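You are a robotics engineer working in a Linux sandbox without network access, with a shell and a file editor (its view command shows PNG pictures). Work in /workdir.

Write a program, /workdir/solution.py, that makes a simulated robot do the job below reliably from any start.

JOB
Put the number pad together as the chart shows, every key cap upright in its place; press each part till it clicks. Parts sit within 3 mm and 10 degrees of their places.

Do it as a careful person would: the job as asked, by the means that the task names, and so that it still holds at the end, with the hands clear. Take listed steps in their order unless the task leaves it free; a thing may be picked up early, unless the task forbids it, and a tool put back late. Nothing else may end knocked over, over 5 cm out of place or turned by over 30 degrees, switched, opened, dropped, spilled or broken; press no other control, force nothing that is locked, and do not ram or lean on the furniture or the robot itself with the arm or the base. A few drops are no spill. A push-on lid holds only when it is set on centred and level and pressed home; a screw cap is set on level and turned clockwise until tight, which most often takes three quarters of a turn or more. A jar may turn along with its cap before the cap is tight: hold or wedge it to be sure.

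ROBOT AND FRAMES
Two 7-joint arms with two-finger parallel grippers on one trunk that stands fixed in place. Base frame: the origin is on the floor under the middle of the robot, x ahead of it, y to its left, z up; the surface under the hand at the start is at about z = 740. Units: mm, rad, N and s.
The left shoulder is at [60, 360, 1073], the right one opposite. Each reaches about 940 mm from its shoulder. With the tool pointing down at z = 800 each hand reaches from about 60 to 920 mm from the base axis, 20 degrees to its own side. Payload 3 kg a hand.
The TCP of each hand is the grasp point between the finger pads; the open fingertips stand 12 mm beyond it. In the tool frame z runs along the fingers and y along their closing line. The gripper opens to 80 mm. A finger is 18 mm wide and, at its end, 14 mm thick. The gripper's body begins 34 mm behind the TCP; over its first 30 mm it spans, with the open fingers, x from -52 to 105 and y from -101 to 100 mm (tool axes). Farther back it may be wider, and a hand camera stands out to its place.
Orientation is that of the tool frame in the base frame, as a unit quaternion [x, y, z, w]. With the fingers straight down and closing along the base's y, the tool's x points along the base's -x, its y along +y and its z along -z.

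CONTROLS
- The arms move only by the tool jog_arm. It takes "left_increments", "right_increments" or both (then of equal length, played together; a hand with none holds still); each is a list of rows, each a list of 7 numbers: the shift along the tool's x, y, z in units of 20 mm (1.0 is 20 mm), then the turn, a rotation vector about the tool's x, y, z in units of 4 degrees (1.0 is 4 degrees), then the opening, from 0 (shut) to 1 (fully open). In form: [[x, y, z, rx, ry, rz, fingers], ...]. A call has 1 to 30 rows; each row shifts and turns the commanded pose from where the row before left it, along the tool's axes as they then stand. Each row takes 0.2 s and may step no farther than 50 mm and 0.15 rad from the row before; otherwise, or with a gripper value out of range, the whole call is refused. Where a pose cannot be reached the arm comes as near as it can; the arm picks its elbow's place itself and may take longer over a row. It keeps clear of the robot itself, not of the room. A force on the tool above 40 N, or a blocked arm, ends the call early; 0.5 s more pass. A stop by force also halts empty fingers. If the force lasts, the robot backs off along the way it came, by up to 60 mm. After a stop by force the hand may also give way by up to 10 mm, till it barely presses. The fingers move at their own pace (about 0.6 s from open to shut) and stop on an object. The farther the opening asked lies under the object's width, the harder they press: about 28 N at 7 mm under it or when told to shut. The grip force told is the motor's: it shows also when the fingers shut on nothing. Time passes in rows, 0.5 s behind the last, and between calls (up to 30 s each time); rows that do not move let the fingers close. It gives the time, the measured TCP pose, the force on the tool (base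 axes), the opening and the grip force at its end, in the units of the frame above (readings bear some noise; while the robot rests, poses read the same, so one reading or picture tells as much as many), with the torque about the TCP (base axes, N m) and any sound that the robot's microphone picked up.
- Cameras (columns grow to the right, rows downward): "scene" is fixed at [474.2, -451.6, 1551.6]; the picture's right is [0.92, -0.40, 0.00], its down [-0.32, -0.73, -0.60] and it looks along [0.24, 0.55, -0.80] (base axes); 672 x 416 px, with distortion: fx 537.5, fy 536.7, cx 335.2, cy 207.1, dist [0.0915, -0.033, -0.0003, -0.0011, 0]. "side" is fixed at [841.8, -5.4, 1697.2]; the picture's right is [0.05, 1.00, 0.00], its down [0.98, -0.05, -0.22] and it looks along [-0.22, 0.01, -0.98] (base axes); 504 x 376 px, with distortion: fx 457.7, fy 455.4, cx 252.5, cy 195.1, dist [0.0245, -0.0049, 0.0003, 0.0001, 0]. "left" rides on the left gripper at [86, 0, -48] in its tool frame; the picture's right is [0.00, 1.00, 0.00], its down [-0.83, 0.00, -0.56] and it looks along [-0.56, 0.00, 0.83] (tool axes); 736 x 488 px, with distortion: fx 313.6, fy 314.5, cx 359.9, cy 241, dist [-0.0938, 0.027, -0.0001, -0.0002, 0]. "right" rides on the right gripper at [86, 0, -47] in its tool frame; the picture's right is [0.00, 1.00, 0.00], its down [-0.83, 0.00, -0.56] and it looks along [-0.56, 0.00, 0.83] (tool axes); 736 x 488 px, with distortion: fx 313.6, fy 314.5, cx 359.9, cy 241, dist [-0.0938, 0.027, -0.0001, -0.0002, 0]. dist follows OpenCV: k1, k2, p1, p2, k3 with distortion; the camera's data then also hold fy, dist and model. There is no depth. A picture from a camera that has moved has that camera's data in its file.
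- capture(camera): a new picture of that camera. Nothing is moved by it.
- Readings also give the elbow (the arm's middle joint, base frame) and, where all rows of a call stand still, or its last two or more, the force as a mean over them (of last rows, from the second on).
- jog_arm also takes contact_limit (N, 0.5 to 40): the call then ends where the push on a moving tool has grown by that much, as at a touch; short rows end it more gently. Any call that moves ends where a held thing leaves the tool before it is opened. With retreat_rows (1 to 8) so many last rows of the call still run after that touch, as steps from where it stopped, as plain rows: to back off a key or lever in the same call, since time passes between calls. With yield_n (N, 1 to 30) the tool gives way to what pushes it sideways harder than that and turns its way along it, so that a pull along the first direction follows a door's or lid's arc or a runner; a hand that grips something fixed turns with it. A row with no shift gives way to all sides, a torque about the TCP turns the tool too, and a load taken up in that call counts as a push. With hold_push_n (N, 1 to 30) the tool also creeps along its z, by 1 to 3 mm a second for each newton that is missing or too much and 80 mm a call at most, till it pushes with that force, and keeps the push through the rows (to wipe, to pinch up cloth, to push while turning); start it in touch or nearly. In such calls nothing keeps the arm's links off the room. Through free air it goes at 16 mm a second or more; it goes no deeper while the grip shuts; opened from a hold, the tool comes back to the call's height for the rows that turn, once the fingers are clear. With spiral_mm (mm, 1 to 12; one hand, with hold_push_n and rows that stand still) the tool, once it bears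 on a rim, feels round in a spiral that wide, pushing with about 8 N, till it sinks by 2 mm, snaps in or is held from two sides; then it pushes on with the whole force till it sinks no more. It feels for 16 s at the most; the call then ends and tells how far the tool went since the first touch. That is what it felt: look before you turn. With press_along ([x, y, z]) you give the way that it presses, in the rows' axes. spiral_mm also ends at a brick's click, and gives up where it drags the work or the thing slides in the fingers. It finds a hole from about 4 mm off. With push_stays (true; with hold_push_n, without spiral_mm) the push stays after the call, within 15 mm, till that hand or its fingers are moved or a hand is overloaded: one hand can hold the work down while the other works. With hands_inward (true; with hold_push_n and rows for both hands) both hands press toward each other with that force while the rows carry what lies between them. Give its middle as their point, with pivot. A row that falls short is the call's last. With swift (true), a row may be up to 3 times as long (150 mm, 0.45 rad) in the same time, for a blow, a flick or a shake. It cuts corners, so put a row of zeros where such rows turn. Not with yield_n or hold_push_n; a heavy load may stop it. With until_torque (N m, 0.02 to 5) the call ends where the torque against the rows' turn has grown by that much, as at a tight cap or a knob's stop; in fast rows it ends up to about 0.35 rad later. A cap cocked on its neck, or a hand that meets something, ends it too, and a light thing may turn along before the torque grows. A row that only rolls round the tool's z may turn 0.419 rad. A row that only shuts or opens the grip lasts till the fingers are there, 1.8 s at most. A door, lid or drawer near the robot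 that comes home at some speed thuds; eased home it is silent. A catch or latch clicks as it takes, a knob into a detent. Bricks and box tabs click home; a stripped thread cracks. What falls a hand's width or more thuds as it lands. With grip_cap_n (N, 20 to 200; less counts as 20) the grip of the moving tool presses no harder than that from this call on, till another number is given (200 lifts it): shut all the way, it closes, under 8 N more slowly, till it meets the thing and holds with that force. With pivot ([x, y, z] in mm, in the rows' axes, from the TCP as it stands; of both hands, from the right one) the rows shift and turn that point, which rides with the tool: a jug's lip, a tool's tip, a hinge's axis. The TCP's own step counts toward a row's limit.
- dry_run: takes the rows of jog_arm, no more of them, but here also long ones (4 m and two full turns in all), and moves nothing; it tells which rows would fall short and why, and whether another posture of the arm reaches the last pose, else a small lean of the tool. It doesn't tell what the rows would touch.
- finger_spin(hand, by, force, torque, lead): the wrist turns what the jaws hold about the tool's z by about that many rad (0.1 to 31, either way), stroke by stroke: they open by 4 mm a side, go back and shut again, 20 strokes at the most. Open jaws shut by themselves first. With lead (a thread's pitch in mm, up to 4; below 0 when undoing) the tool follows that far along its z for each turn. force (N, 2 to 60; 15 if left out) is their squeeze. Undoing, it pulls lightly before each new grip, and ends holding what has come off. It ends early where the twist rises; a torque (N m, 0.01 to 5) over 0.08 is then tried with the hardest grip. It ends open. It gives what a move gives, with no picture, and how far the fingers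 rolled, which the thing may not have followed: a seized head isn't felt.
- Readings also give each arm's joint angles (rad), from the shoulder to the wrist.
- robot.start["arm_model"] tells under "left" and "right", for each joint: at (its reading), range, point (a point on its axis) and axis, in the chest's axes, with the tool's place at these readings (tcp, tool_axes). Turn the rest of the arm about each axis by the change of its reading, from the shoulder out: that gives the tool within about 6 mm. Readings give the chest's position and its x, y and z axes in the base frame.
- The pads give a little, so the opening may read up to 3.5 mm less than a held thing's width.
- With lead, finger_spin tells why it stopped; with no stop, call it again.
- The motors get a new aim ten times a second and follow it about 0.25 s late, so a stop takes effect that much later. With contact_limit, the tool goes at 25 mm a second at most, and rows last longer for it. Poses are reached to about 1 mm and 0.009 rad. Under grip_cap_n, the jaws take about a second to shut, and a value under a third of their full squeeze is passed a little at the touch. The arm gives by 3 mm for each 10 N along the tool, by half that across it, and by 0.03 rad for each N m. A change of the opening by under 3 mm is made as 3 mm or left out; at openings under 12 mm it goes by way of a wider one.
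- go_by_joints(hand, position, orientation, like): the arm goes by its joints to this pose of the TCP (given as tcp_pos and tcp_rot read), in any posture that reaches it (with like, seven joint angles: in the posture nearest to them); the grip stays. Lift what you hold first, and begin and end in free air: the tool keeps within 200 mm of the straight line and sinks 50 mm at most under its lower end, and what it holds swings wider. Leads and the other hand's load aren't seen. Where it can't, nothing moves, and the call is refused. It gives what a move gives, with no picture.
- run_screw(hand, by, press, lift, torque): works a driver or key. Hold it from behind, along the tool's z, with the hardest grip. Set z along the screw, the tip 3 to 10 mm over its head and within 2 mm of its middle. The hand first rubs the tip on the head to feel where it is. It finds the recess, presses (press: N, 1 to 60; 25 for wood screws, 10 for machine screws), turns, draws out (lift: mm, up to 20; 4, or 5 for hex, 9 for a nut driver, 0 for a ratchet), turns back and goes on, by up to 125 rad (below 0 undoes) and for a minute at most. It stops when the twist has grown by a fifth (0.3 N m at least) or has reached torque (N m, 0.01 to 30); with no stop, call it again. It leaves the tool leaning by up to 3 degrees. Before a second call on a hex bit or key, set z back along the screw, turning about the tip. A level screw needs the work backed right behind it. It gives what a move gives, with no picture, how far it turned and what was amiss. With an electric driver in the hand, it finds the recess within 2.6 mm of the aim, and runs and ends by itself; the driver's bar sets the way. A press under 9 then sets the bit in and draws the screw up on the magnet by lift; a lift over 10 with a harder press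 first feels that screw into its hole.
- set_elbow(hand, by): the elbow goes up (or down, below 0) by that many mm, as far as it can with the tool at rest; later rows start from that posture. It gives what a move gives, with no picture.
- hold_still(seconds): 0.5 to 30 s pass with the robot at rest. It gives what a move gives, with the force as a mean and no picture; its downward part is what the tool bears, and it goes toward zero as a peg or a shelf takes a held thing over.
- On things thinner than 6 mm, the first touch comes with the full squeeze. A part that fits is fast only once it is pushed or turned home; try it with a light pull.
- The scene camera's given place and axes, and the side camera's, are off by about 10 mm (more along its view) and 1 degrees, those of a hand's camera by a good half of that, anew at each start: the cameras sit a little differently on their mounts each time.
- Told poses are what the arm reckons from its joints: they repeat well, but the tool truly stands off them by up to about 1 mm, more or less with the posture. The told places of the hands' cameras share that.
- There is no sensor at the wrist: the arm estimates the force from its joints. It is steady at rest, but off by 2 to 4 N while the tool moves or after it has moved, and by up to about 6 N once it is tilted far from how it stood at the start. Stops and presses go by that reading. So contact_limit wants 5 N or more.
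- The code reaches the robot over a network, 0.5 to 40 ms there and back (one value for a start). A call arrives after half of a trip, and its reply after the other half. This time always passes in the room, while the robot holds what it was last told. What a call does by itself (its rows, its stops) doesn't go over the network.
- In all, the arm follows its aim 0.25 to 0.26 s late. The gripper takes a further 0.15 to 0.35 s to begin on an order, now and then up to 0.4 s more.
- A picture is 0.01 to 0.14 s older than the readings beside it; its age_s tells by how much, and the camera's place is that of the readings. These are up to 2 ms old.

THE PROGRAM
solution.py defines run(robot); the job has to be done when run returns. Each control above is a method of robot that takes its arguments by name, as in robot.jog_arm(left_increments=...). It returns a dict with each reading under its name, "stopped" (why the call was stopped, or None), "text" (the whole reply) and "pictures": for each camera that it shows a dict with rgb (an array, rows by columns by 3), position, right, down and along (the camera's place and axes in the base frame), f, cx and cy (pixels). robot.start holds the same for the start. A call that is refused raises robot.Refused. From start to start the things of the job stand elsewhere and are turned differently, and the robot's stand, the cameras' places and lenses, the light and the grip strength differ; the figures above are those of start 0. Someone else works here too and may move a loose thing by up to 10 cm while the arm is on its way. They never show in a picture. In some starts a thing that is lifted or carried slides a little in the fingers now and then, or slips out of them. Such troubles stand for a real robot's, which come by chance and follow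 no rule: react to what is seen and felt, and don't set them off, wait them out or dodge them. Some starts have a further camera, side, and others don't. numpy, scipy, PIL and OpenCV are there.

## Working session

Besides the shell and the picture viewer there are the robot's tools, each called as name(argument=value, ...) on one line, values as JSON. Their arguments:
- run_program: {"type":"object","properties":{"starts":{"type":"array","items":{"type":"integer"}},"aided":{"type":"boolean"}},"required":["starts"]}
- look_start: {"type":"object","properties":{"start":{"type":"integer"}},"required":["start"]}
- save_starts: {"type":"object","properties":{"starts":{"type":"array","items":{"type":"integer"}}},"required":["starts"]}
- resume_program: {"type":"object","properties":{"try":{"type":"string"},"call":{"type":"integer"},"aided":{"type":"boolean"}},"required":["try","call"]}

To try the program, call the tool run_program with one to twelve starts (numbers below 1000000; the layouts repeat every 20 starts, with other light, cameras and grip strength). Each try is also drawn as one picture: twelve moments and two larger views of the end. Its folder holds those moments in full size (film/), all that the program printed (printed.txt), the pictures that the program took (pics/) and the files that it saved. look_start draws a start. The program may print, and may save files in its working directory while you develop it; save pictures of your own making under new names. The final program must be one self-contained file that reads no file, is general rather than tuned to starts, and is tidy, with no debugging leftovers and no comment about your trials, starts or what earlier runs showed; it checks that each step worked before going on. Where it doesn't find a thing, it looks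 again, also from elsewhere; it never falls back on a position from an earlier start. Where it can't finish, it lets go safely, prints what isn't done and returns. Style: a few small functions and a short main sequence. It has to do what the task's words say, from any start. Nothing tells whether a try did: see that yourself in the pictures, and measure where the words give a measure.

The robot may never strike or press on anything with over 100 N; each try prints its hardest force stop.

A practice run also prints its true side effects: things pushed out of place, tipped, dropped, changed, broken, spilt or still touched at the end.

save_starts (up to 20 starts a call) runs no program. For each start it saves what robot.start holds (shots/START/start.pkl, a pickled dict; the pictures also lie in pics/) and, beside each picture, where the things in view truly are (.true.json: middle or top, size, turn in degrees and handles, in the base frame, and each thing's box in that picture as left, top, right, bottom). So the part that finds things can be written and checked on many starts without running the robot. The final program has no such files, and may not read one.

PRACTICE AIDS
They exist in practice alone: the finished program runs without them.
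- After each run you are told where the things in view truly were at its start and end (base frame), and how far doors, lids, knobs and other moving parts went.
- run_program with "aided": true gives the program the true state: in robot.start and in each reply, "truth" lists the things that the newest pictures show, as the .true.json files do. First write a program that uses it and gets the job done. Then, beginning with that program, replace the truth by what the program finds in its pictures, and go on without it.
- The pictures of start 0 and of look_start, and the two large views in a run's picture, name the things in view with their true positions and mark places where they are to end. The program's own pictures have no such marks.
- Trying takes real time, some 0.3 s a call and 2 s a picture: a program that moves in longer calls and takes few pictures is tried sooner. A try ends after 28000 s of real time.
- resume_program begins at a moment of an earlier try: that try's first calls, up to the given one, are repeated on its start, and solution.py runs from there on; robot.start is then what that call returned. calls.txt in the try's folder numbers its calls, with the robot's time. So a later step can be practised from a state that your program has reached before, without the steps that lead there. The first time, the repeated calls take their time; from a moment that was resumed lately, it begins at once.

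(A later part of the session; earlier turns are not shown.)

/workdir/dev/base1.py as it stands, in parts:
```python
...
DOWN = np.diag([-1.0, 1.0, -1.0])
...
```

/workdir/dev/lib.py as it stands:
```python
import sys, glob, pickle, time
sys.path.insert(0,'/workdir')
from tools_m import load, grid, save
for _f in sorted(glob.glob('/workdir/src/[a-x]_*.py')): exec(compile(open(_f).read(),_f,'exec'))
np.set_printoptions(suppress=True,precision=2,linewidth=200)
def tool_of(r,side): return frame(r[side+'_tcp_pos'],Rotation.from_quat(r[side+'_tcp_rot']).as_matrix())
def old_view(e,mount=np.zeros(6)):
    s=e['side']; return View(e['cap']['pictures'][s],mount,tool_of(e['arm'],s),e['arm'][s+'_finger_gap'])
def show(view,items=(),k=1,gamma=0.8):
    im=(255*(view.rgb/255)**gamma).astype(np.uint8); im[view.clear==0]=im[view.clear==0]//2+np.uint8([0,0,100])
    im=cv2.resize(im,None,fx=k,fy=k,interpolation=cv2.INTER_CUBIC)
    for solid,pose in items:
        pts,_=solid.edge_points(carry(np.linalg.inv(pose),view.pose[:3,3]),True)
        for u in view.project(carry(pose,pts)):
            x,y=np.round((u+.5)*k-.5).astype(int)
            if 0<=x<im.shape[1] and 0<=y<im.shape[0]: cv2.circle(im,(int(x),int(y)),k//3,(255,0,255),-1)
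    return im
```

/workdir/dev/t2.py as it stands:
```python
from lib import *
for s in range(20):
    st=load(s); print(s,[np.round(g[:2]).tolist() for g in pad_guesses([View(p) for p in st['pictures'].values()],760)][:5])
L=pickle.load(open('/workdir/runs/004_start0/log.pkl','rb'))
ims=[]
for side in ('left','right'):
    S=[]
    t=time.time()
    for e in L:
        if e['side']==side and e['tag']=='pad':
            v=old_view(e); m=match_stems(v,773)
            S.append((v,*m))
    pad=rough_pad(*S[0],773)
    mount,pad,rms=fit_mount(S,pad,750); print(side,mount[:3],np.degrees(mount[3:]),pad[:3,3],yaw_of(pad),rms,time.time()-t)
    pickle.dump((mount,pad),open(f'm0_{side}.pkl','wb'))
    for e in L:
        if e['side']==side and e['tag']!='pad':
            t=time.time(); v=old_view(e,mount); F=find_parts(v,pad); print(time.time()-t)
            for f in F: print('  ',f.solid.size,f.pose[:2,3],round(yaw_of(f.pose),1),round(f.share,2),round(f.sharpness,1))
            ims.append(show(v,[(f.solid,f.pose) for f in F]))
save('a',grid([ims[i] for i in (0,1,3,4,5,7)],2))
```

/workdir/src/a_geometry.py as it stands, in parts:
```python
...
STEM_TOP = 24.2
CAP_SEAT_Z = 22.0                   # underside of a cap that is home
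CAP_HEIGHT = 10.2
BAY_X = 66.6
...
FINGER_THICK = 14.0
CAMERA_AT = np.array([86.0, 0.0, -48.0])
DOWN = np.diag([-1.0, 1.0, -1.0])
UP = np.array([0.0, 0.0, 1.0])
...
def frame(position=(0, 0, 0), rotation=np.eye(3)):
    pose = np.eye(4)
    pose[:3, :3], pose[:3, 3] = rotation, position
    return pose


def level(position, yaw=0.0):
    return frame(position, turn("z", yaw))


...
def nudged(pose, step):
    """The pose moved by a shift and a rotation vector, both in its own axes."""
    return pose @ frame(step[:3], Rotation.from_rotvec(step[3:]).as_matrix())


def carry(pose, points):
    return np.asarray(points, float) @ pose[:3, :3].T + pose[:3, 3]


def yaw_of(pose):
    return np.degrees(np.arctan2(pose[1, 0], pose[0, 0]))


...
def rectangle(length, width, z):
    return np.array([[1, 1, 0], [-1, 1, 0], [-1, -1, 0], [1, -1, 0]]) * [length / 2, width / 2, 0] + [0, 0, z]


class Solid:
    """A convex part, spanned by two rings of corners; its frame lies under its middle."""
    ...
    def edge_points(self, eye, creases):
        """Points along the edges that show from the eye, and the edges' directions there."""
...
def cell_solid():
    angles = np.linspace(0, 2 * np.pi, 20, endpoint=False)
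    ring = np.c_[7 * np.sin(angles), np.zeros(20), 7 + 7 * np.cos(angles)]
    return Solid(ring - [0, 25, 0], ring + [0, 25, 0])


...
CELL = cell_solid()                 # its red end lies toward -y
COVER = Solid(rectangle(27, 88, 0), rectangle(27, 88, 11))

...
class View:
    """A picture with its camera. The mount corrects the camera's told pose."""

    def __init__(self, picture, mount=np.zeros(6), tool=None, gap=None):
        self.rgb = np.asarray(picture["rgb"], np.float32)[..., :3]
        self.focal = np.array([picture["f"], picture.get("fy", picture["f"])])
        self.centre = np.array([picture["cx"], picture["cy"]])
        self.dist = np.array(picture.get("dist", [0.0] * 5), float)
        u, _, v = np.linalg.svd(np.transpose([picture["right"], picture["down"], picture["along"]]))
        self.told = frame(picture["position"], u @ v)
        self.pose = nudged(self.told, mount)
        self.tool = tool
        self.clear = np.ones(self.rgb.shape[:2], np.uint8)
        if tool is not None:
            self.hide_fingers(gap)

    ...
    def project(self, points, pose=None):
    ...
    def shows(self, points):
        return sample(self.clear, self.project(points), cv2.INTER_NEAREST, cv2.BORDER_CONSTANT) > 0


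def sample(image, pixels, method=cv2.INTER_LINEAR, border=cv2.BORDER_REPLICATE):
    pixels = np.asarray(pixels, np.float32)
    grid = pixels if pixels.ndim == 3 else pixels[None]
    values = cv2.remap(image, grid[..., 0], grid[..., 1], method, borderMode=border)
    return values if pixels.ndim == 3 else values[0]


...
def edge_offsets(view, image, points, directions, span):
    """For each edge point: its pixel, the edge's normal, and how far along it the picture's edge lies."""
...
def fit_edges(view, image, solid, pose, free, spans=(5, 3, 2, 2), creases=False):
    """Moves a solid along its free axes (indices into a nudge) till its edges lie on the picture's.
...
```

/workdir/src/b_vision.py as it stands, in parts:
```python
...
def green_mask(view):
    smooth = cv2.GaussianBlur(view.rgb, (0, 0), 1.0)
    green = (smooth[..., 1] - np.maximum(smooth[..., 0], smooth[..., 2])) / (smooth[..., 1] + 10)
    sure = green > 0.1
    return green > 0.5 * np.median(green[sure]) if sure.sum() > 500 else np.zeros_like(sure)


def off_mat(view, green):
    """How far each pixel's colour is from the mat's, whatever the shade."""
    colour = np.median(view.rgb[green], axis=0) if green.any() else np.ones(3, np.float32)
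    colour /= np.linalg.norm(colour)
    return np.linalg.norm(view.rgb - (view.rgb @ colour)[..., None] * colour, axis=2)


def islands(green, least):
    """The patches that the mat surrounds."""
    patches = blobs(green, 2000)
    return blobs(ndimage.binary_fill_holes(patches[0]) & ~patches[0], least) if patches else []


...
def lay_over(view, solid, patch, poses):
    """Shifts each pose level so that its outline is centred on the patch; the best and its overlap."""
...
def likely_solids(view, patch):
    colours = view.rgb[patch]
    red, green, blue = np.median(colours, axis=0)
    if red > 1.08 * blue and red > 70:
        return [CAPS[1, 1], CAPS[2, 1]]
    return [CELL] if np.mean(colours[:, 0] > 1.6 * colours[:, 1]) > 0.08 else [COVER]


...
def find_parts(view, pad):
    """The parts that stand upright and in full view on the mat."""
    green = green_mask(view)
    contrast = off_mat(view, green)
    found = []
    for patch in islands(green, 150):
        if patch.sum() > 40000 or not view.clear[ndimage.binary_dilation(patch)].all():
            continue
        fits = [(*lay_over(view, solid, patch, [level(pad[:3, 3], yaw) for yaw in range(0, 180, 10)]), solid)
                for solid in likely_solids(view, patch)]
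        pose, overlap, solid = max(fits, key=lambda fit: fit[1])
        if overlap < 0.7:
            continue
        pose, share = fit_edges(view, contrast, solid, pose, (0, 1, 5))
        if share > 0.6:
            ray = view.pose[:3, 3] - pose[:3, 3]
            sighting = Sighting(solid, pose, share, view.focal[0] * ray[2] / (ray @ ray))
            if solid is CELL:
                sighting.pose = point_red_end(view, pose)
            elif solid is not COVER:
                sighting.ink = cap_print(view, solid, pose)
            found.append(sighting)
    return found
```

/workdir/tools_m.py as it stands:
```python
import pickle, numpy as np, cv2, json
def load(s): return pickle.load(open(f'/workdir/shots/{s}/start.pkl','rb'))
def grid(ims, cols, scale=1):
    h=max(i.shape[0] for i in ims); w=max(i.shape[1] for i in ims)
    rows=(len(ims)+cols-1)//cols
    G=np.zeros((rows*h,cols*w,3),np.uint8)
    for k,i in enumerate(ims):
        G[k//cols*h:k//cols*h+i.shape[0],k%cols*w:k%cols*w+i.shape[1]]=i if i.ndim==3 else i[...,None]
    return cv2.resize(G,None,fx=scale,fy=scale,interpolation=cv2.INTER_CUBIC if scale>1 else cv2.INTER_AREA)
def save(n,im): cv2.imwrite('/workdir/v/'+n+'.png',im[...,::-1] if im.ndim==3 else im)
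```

View /workdir/v/a.png

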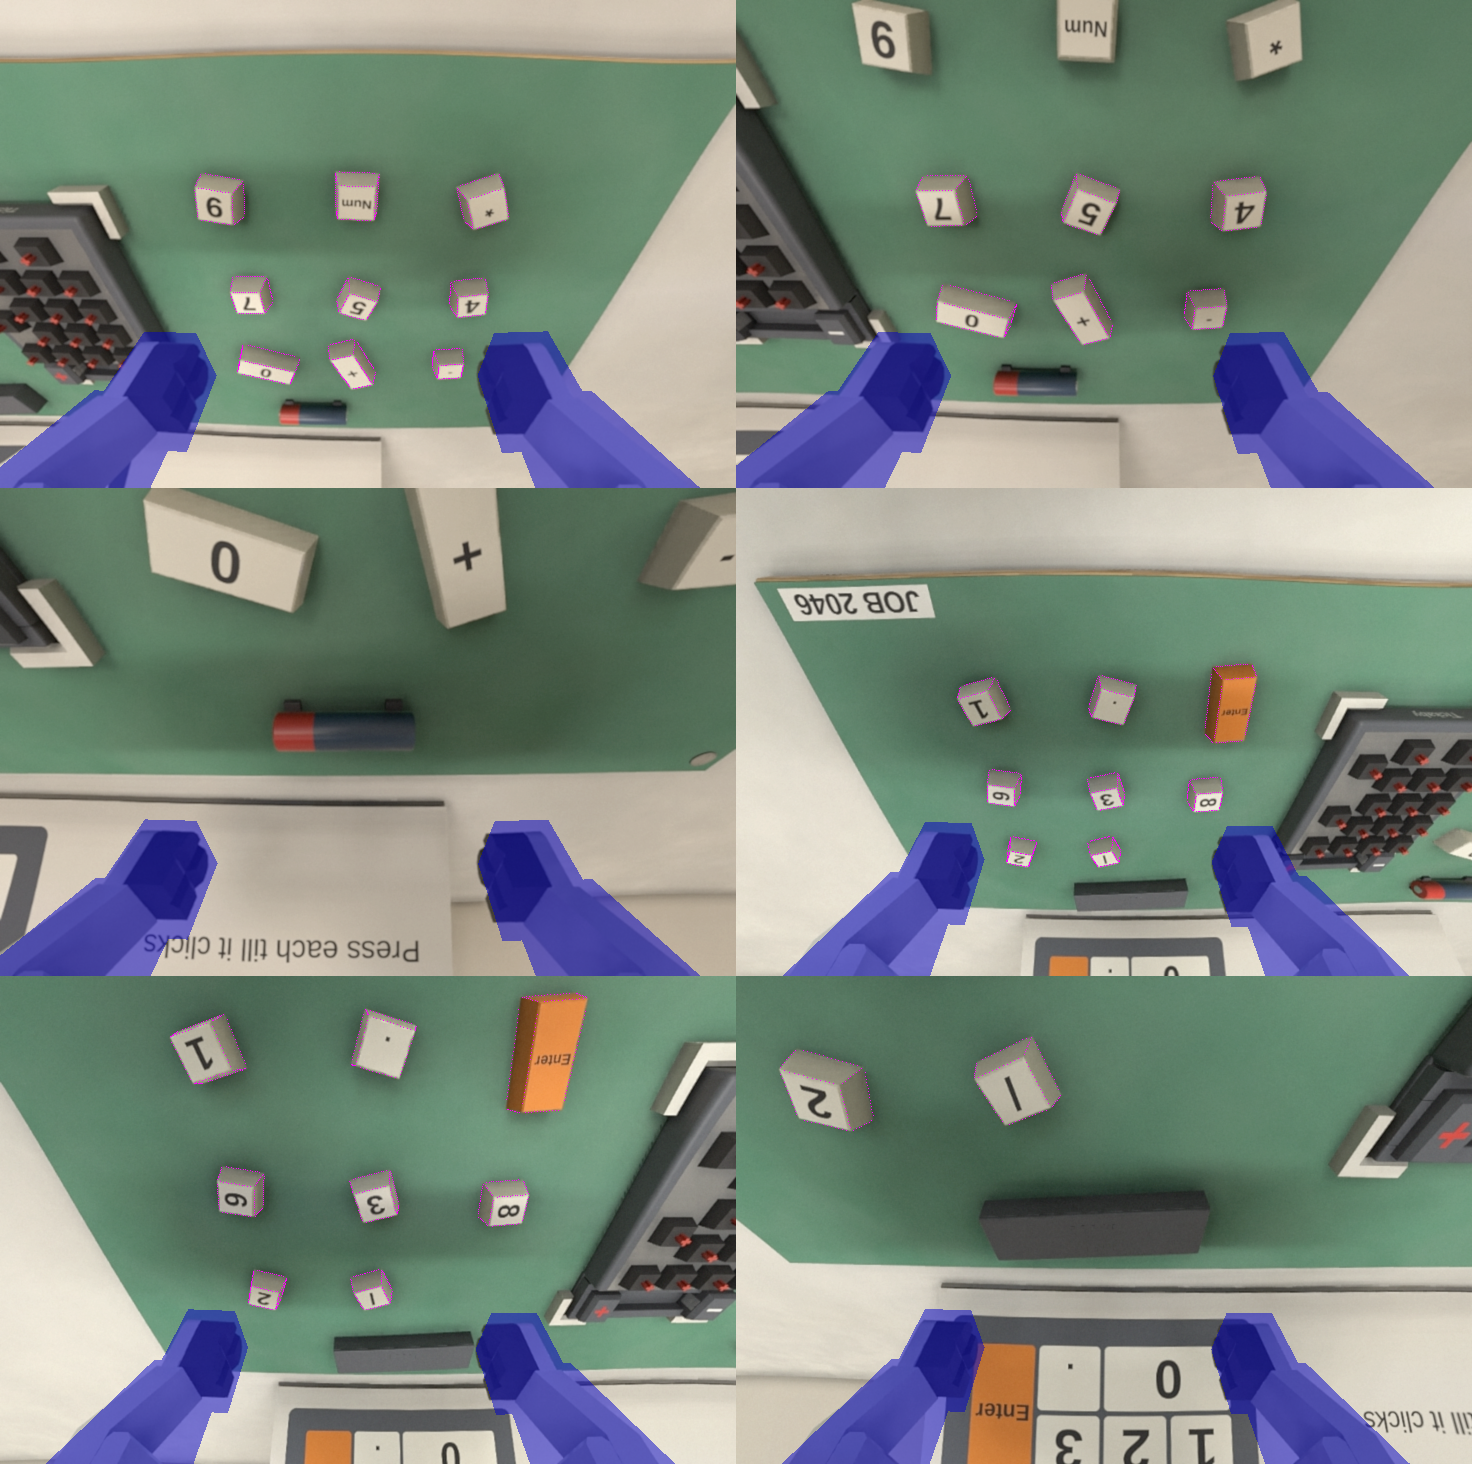

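```bash
cd /workdir/dev; cat > t3.py <<'E'
from lib import *
L=pickle.load(open('/workdir/runs/004_start0/log.pkl','rb'))
for side,i in (('left',16),('right',33)):
    mount,pad=pickle.load(open(f'm0_{side}.pkl','rb'))
    v=old_view(L[i],mount); g=green_mask(v); c=off_mat(v,g)
    for patch in islands(g,150):
        S=likely_solids(v,patch); print(patch.sum(),np.median(v.rgb[patch],axis=0),S[0].size)
        pose,ov=lay_over(v,S[0],patch,[level(pad[:3,3],y) for y in range(0,180,10)])
        p2,sh=fit_edges(v,c,S[0],pose,(0,1,5)); print(ov,pose[:3,3],p2[:3,3],yaw_of(p2),sh)
M=pickle.load(open('/workdir/runs/011_start0/log.pkl','rb'))
mount,pad=pickle.load(open(f'm0_left.pkl','rb'))
ims=[]
for e in (M[0],M[1],L[1]):
    v=old_view(e,mount); gap=e['arm']['left_finger_gap']
    # rectify on the plane x=9 of the tool
    y,z=np.meshgrid(np.arange(-60,60,.1),np.arange(18,-18,-.1))
    im=sample(v.rgb,v.project(carry(v.tool,np.dstack([np.full_like(y,9),y,z]))),cv2.INTER_CUBIC)
    im=(255*np.clip(im/255,0,1)**.6).astype(np.uint8)
    for yy in (-gap/2-14,-gap/2,gap/2,gap/2+14): cv2.line(im,(int(yy*10+600),0),(int(yy*10+600),50),(255,0,255))
    cv2.line(im,(0,59),(1199,59),(255,0,255))
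    ims.append(im)
save('a',grid(ims,1))
E
python t3.py
```

```text
6077 [38. 40. 43.] [14. 50. 14.]
0.7571163888673772 [847.03 132.84 750.  ] [848.   134.48 750.  ] -0.2624128297207148 0.5757575757575758
244 [115. 109.  93.] [18.  18.  10.2]
0.10988821107378842 [870.73 292.48 750.  ] [869.13 293.04 750.  ] 65.39985443882223 0.016129032258064516
13266 [52. 51. 50.] [27. 88. 11.]
0.8990414027260127 [ 847.27 -136.38  750.  ] [ 846.96 -136.4   750.  ] 3.917864223696753 0.33636363636363636
5331 [124. 121. 102.] [18.  18.  10.2]
0.9703656277695246 [ 789.97 -216.51  750.  ] [ 789.9  -216.39  750.  ] 72.40921961942041 0.9571428571428572
4805 [157. 152. 133.] [18.  18.  10.2]
0.9716484616304438 [ 788.48 -159.33  750.  ] [ 788.4  -159.29  750.  ] 22.185599380407226 1.0
```

View /workdir/v/a.png

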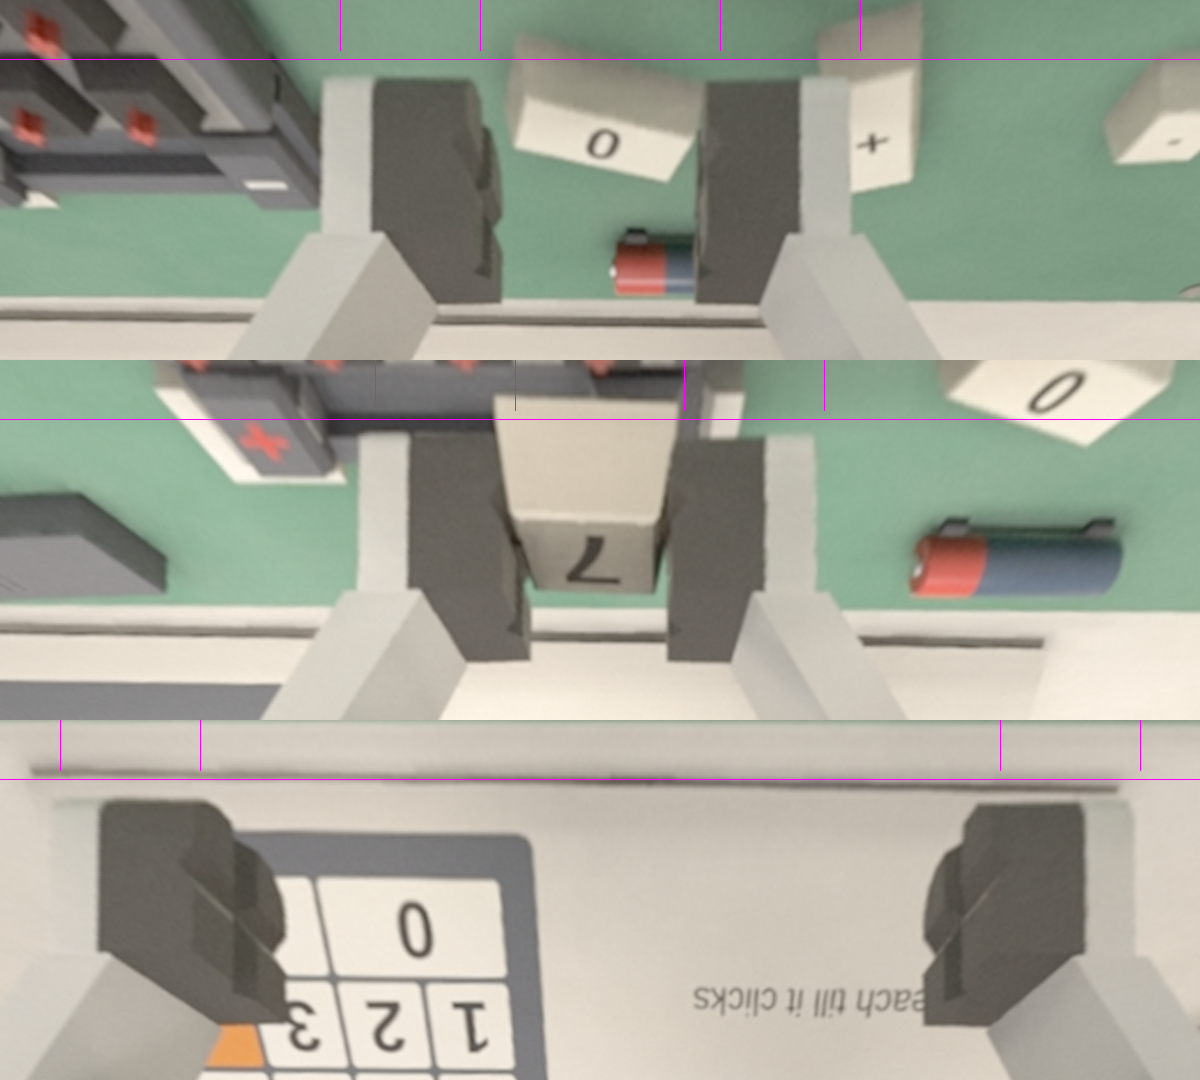

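```bash
cd /workdir/dev; cat > t4.py <<'E'
from lib import *
L=pickle.load(open('/workdir/runs/004_start0/log.pkl','rb'))
M={s:pickle.load(open(f'm0_{s}.pkl','rb')) for s in('left','right')}
def shape_fit(items,make,x0,img,creases):
    # items: (view,pose)
    x=np.r_[x0,np.zeros(3*len(items))]; n=len(x0)
    def P(x,k): return nudged(items[k][1],[x[n+3*k],x[n+3*k+1],0,0,0,x[n+3*k+2]/20])
    for span in (3,2,2):
        obs=[]
        S=make(x[:n])
        for k,(v,_) in enumerate(items):
            pose=P(x,k); loc,d=S.edge_points(carry(np.linalg.inv(pose),v.pose[:3,3]),creases)
            ok=v.shows(carry(pose,loc)); loc,d=loc[ok],d[ok]
            px,nr,off,st=edge_offsets(v,img(v),carry(pose,loc),d@pose[:3,:3].T,span)
            # barycentric on corners
            W=np.zeros((len(loc),len(S.corners)))
            for q,p in enumerate(loc):
                for i,j,_,_ in S.edges:
                    r=S.corners[j]-S.corners[i]; t=(p-S.corners[i])@r/(r@r)
                    if 0<t<1 and np.linalg.norm(S.corners[i]+t*r-p)<1e-6: W[q,i]=1-t;W[q,j]=t
            obs.append((W,px+off[:,None]*nr,nr,st>6))
        def res(x):
            C=make(x[:n]).corners
            return np.concatenate([np.sum((items[k][0].project(carry(P(x,k),W@C))-px)*nr,1)*w for k,(W,px,nr,w) in enumerate(obs)])
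        r=least_squares(res,x,loss='cauchy',f_scale=.4); x=r.x
    print(x[:n],'rms',np.median(abs(r.fun))*1.48,len(items))
items={1:[],2:[]}; cov=[]; cell=[]
for e in L:
    mount,pad=M[e['side']]; v=old_view(e,mount)
    for f in find_parts(v,pad):
        if f.sharpness>1.7 and f.ink is not None: items[1 if f.solid is CAPS[1,1] else 2].append((v,f.pose))
    if e['side']=='right' and v.shows(carry(level((847,-136.4,750),4),COVER.corners)).all(): cov.append((v,level((847,-136.4,750),4)))
    if e['side']=='left' and v.shows(carry(level((848,133,750),0),CELL.corners)).all(): cell.append((v,level((848,133,750),0)))
mk=lambda L:(lambda x:Solid(rectangle(x[0]+L,x[0],0),rectangle(x[1]+L,x[1],x[2])))
for img in (lambda v:off_mat(v,green_mask(v)),lambda v:v.rgb):
    for cr in (False,True):
        shape_fit(items[1][::2][:12],mk(0),[18,15,10.2],img,cr)
shape_fit(items[2][:10],lambda x:Solid(rectangle(x[3],x[0],0),rectangle(x[4],x[1],x[2])),[18,15,10.2,37,34],lambda v:v.rgb,True)
cov=[(v,fit_edges(v,v.rgb,COVER,p,(0,1,5),spans=(8,5,3,2))[0]) for v,p in cov]
print([(p[:2,3].round(1).tolist()) for v,p in cov])
shape_fit(cov,lambda x:Solid(rectangle(x[0],x[1],0),rectangle(x[0],x[1],x[2])),[27,88,11],lambda v:v.rgb,False)
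cell=[(v,*fit_edges(v,v.rgb,CELL,p,(0,1,5),spans=(8,5,3,2))) for v,p in cell]
print([(p[:2,3].round(1).tolist(),round(s,2)) for v,p,s in cell])
save('a',grid([show(cov[-1][0],[(COVER,cov[-1][1])],2)[300:700,300:1100],show(cell[-1][0],[(CELL,cell[-1][1])],2)[300:700,300:1100]],1,1.5))
E
python t4.py
```

```text
[17.97 15.    9.96] rms 0.13788737549770072 10
[18.   14.94 10.01] rms 0.1836693464385166 10
[17.93 14.98  9.87] rms 0.153389258539116 10
[17.99 14.89  9.92] rms 0.22661207974577083 10
[18.15 14.81  9.9  36.99 33.88] rms 0.1751221749428347 3
[[848.9, -136.0], [848.7, -135.4], [849.0, -136.1], [848.7, -135.7], [849.5, -136.2], [849.9, -137.3], [848.2, -135.4], [847.9, -136.2], [848.4, -136.4], [847.8, -136.8], [847.6, -137.5]]
[26.85 87.53 10.39] rms 0.158362160502818 11
[([846.4, 132.6], 0.4), ([848.3, 133.6], 0.5), ([846.5, 132.4], 0.54), ([846.9, 132.9], 0.47), ([848.1, 133.3], 0.46), ([847.0, 132.2], 0.47), ([844.4, 131.9], 0.6), ([848.2, 133.6], 0.47), ([852.3, 132.5], 0.56), ([846.9, 132.7], 0.54), ([847.9, 132.8], 0.74), ([848.1, 134.6], 0.71)]
```

View /workdir/v/a.png

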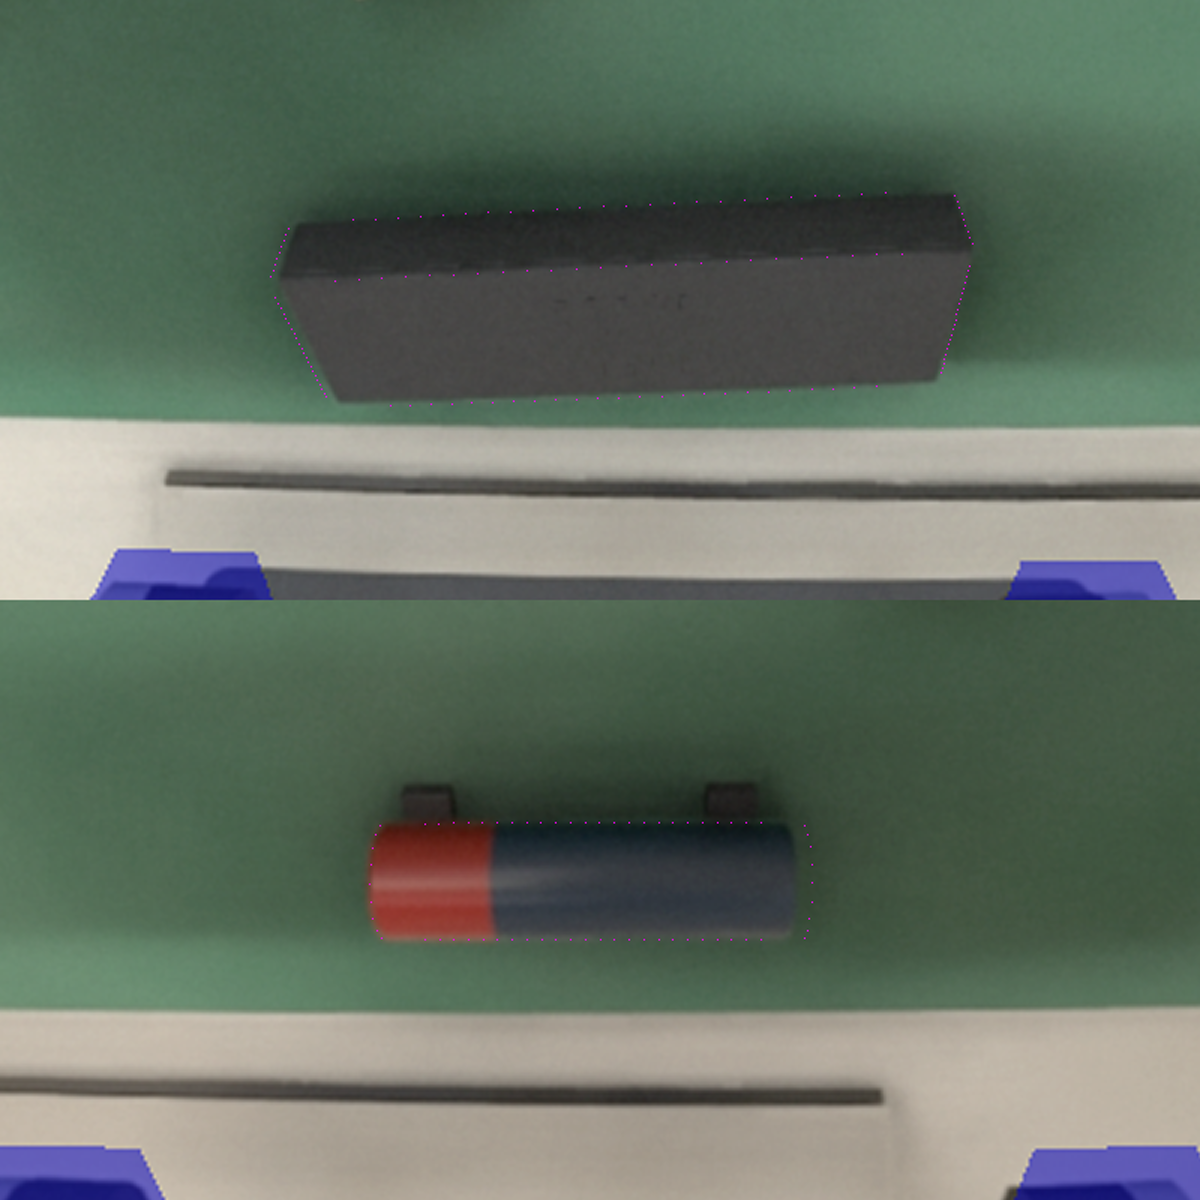

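```bash
cd /workdir/dev; python - <<'E'
from lib import *
L=pickle.load(open('/workdir/runs/004_start0/log.pkl','rb'))
for e in L:
    s=e['side']; T=tool_of(e['arm'],s); v=old_view(e)
    rel=np.linalg.inv(T)@v.told
    az=np.degrees(np.arctan2(T[1,3]-(360 if s=='left' else -360),T[0,3]-60))
    print(s,round(yaw_of(T@frame(rotation=DOWN))),round(az),np.array(e['arm'][s+'_joint angles']),rel[:3,3])
print(load(0)['arm_model']['right']['range'])
print(L[0]['arm']['text'])
E
grep -h "left the tool\|contact\|touch" /workdir/runs/0*/printed.txt | cut -c90-400 | sort | uniq | head -8
```

```text
left 0 -27 [ 0.4   1.06  0.14  0.96 -0.14  1.13  0.53] [ 85.79  -0.77 -46.93]
left 0 -28 [ 0.39  0.9   0.15  1.14 -0.13  1.11  0.55] [ 85.5   -0.47 -47.1 ]
left 0 -29 [ 0.46  0.76  0.06  1.52 -0.27  0.65  0.7 ] [ 85.71  -0.76 -47.28]
left -45 -28 [ 0.34  1.04  0.28  0.98 -0.26  1.15 -0.2 ] [ 85.01  -0.65 -47.04]
left -90 -29 [ 0.27  1.02  0.39  1.05 -0.37  1.12 -0.92] [ 84.93   0.03 -47.32]
left -90 -26 [-0.03  0.92  0.59  1.4  -0.17  0.8  -1.14] [ 85.13  -0.08 -47.28]
left -90 -23 [-0.38  1.02  0.85  1.58 -0.    0.65 -1.44] [ 85.39   0.1  -46.51]
left -45 -27 [ 0.26  0.72  0.24  1.67 -0.07  0.44 -0.32] [ 85.44  -0.51 -46.92]
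left 0 -27 [ 0.48  1.02 -0.    1.    0.01  1.12  0.48] [ 85.5   -0.82 -47.23]
left 30 -27 [ 0.52  0.99 -0.08  1.05  0.08  1.1   0.96] [ 85.91  -0.63 -47.31]
left 30 -29 [ 0.71  0.83 -0.22  1.38 -0.09  0.82  1.15] [ 86.14  -0.44 -47.08]
left 0 -31 [ 0.98  0.64 -0.49  1.94 -0.53  0.14  1.16] [ 86.08  -0.43 -46.89]
left 0 -28 [ 0.44  0.99  0.07  1.04 -0.06  1.12  0.5 ] [ 85.79  -0.96 -46.93]
left 0 -17 [ 0.26  0.65  0.05  1.78 -0.04  0.71  0.33] [ 85.81  -0.84 -47.17]
left 0 -16 [ 0.24  0.83  0.04  1.48 -0.04  0.83  0.3 ] [ 85.6   -0.75 -46.73]
left 0 -15 [ 0.23  1.06  0.04  1.05 -0.04  1.03  0.27] [ 85.8   -1.05 -46.93]
left 0 -16 [ 0.29  1.16  0.    0.95 -0.08  0.83  0.33] [ 85.82  -0.83 -47.26]
right 0 27 [ 0.41  1.06  0.13  0.96 -0.13  1.13  0.53] [ 85.99  -1.09 -47.03]
right 0 28 [ 0.4   0.89  0.14  1.15 -0.12  1.11  0.55] [ 85.9  -0.8 -47.1]
right 0 29 [ 0.48  0.76  0.04  1.52 -0.27  0.64  0.7 ] [ 86.13  -0.91 -46.88]
right 45 28 [ 0.34  1.04  0.27  1.   -0.26  1.14 -0.2 ] [ 86.83  -0.22 -47.1 ]
right 90 29 [ 0.28  1.02  0.38  1.06 -0.36  1.12 -0.92] [ 86.9   -0.03 -47.  ]
right 90 26 [-0.03  0.91  0.58  1.41 -0.17  0.8  -1.14] [ 86.76  -0.11 -47.03]
right 90 23 [-0.36  1.    0.83  1.58  0.03  0.64 -1.47] [ 86.65  -0.05 -47.52]
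right 45 27 [ 0.28  0.71  0.21  1.67 -0.04  0.44 -0.33] [ 86.79  -0.48 -47.17]
right 0 27 [ 0.49  1.01 -0.03  1.01  0.03  1.12  0.47] [ 85.9   -0.85 -47.  ]
right -30 27 [ 0.54  0.99 -0.11  1.06  0.11  1.09  0.96] [ 85.16  -0.84 -47.08]
right -30 29 [ 0.73  0.84 -0.25  1.38 -0.07  0.82  1.14] [ 85.63  -0.52 -46.85]
right 0 31 [ 1.01  0.65 -0.52  1.94 -0.49  0.12  1.14] [ 86.02  -1.06 -46.89]
right 0 28 [ 0.45  0.98  0.04  1.05 -0.04  1.11  0.5 ] [ 85.8   -0.84 -46.6 ]
right 0 17 [ 0.27  0.65  0.03  1.78 -0.02  0.71  0.32] [ 86.1   -0.96 -46.88]
right 0 16 [ 0.26  0.83  0.02  1.48 -0.02  0.83  0.29] [ 85.7   -0.94 -46.8 ]
right 0 15 [ 0.24  1.06  0.02  1.05 -0.02  1.03  0.27] [ 85.99  -1.14 -46.93]
right 0 16 [ 0.3   1.16 -0.02  0.95 -0.06  0.83  0.33] [ 86.02  -0.94 -47.13]
[[-2.86234, 2.86234], [-1.72788, 1.72788], [-2.86234, 2.86234], [0.10472, 3.03687], [-2.86234, 2.86234], [-0.57596, 3.12414], [-3.64774, 2.07694]]
time_s: 5.2
left_tcp_pos: [758.3, 0.3, 860.3]
left_tcp_rot: [0.001, 1.0, 0.0, -0.001]
left_force: [0.4, 1.4, -2.0]
left_wrist_torque: [-0.23, -0.15, 0.07]
left_finger_gap: 80.0
left_finger_force: 0.0
left_joint angles: [0.398, 1.059, 0.145, 0.958, -0.138, 1.133, 0.525]
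left_elbow: [346.1, 227.1, 1157.0]
right_tcp_pos: [520.0, -330.2, 999.8]
right_tcp_rot: [0.001, 1.0, 0.0, -0.001]
right_force: [0.2, -0.6, 0.3]
right_wrist_torque: [0.11, -0.03, 0.06]
right_finger_gap: 80.0
right_finger_force: 0.0
right_joint angles: [0.044, -0.164, 0.021, 2.454, 0.005, 0.852, 0.063]
right_elbow: [89.8, -357.1, 1398.0]
left joints allow a turn about the tool's z of: [4.363, -1.745]
chest position: [0.1, 0.1, 1073.0]
chest axes: [[1.0, -0.0001, 0.0], [0.0001, 1.0, -0.0001], [0.0, 0.0001, 1.0]]
 0.2] gap 14.6 13.0 t 30.5 stopped in row 3 (left hand): the held thing left the tool; the commanded pose is now the measured one []
.2] gap 1.1 0.0 t 53.2 stopped in row 3 (left hand): the held thing left the tool; the commanded pose is now the measured one []
.3] gap 14.6 28.4 t 20.4 stopped in row 3 (left hand): the held thing left the tool; the commanded pose is now the measured one []
2.5] gap 8.4 0.1 t 53.4 stopped in row 2 (left hand): the held thing left the tool; the commanded pose is now the measured one []
5] gap 4.7 0.1 t 44.7 stopped in row 2 (left hand): the held thing left the tool; the commanded pose is now the measured one []
gap 0.0 21.6 t 61.6 stopped in row 4 (left hand): the held thing left the tool; the commanded pose is now the measured one []
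```

```bash
cd /workdir/src; python - <<'E'
import re
s=open('a_geometry.py').read()
s=s.replace("CAP_SEAT_Z = 22.0 ","CAP_SEAT_Z = 22.2 ").replace("CAP_HEIGHT = 10.2","CAP_HEIGHT = 10.0")
s=s.replace("return Solid(ring - [0, 25, 0], ring + [0, 25, 0])","return Solid(ring - [0, 23.3, 0], ring + [0, 25, 0])")
s=s.replace("COVER = Solid(rectangle(27, 88, 0), rectangle(27, 88, 11))","COVER = Solid(rectangle(27, 87.5, 0), rectangle(27, 87.5, 10.5))")
s=s.replace("CAMERA_AT = np.array([86.0, 0.0, -48.0])\n","CAMERA_AT = np.array([86.0, 0.0, -47.5])\nCAMERA_AXES = np.array([[0.0, -0.829, -0.559], [1.0, 0.0, 0.0], [0.0, -0.559, 0.829]])\n")
s=s.replace('''    """A picture with its camera. The mount corrects the camera's told pose."""
''','''    """A picture with its camera. A hand's camera is placed from the tool and corrected by the mount."""
''')
s=s.replace('''        self.told = frame(picture["position"], u @ v)
''','''        position = picture["position"] if tool is None else tool[:3, 3] + u @ v @ CAMERA_AXES.T @ CAMERA_AT
        self.told = frame(position, u @ v)
''')
open('a_geometry.py','w').write(s)
s=open('b_vision.py').read()
s=s.replace('''        if overlap < 0.7:
            continue
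        pose, share = fit_edges(view, contrast, solid, pose, (0, 1, 5))
''','''        if overlap < 0.6:
            continue
        image = view.rgb if solid in (CELL, COVER) else contrast
        pose, share = fit_edges(view, image, solid, pose, (0, 1, 5), spans=(7, 4, 2, 2))
''')
open('b_vision.py','w').write(s)
E
cd ../dev; python t2.py | tail -n +21 | head -60 | grep -v "^0\.\|18\. " ; python t3.py >/dev/null
```

```text
left [ 5.13  4.37 10.19] [-0.15 -0.   -0.01] [729.33   4.34 750.  ] 0.05531927320422497 0.38349502471754426 0.24344348907470703
   [14.  48.3 14. ] [848.22 133.83] 0.5 0.91 1.3
   [14.  48.3 14. ] [848.43 133.73] -0.4 0.82 1.9
right [-1.4  -2.1  -3.82] [-0.71  0.53 -0.86] [729.5    3.98 750.  ] 0.3597477949996255 0.33740950583315804 0.1681079864501953
   [27.  87.5 10.5] [ 847.76 -135.53] 4.1 1.0 1.2
   [27.  87.5 10.5] [ 847.53 -136.12] 4.5 0.82 1.6
```

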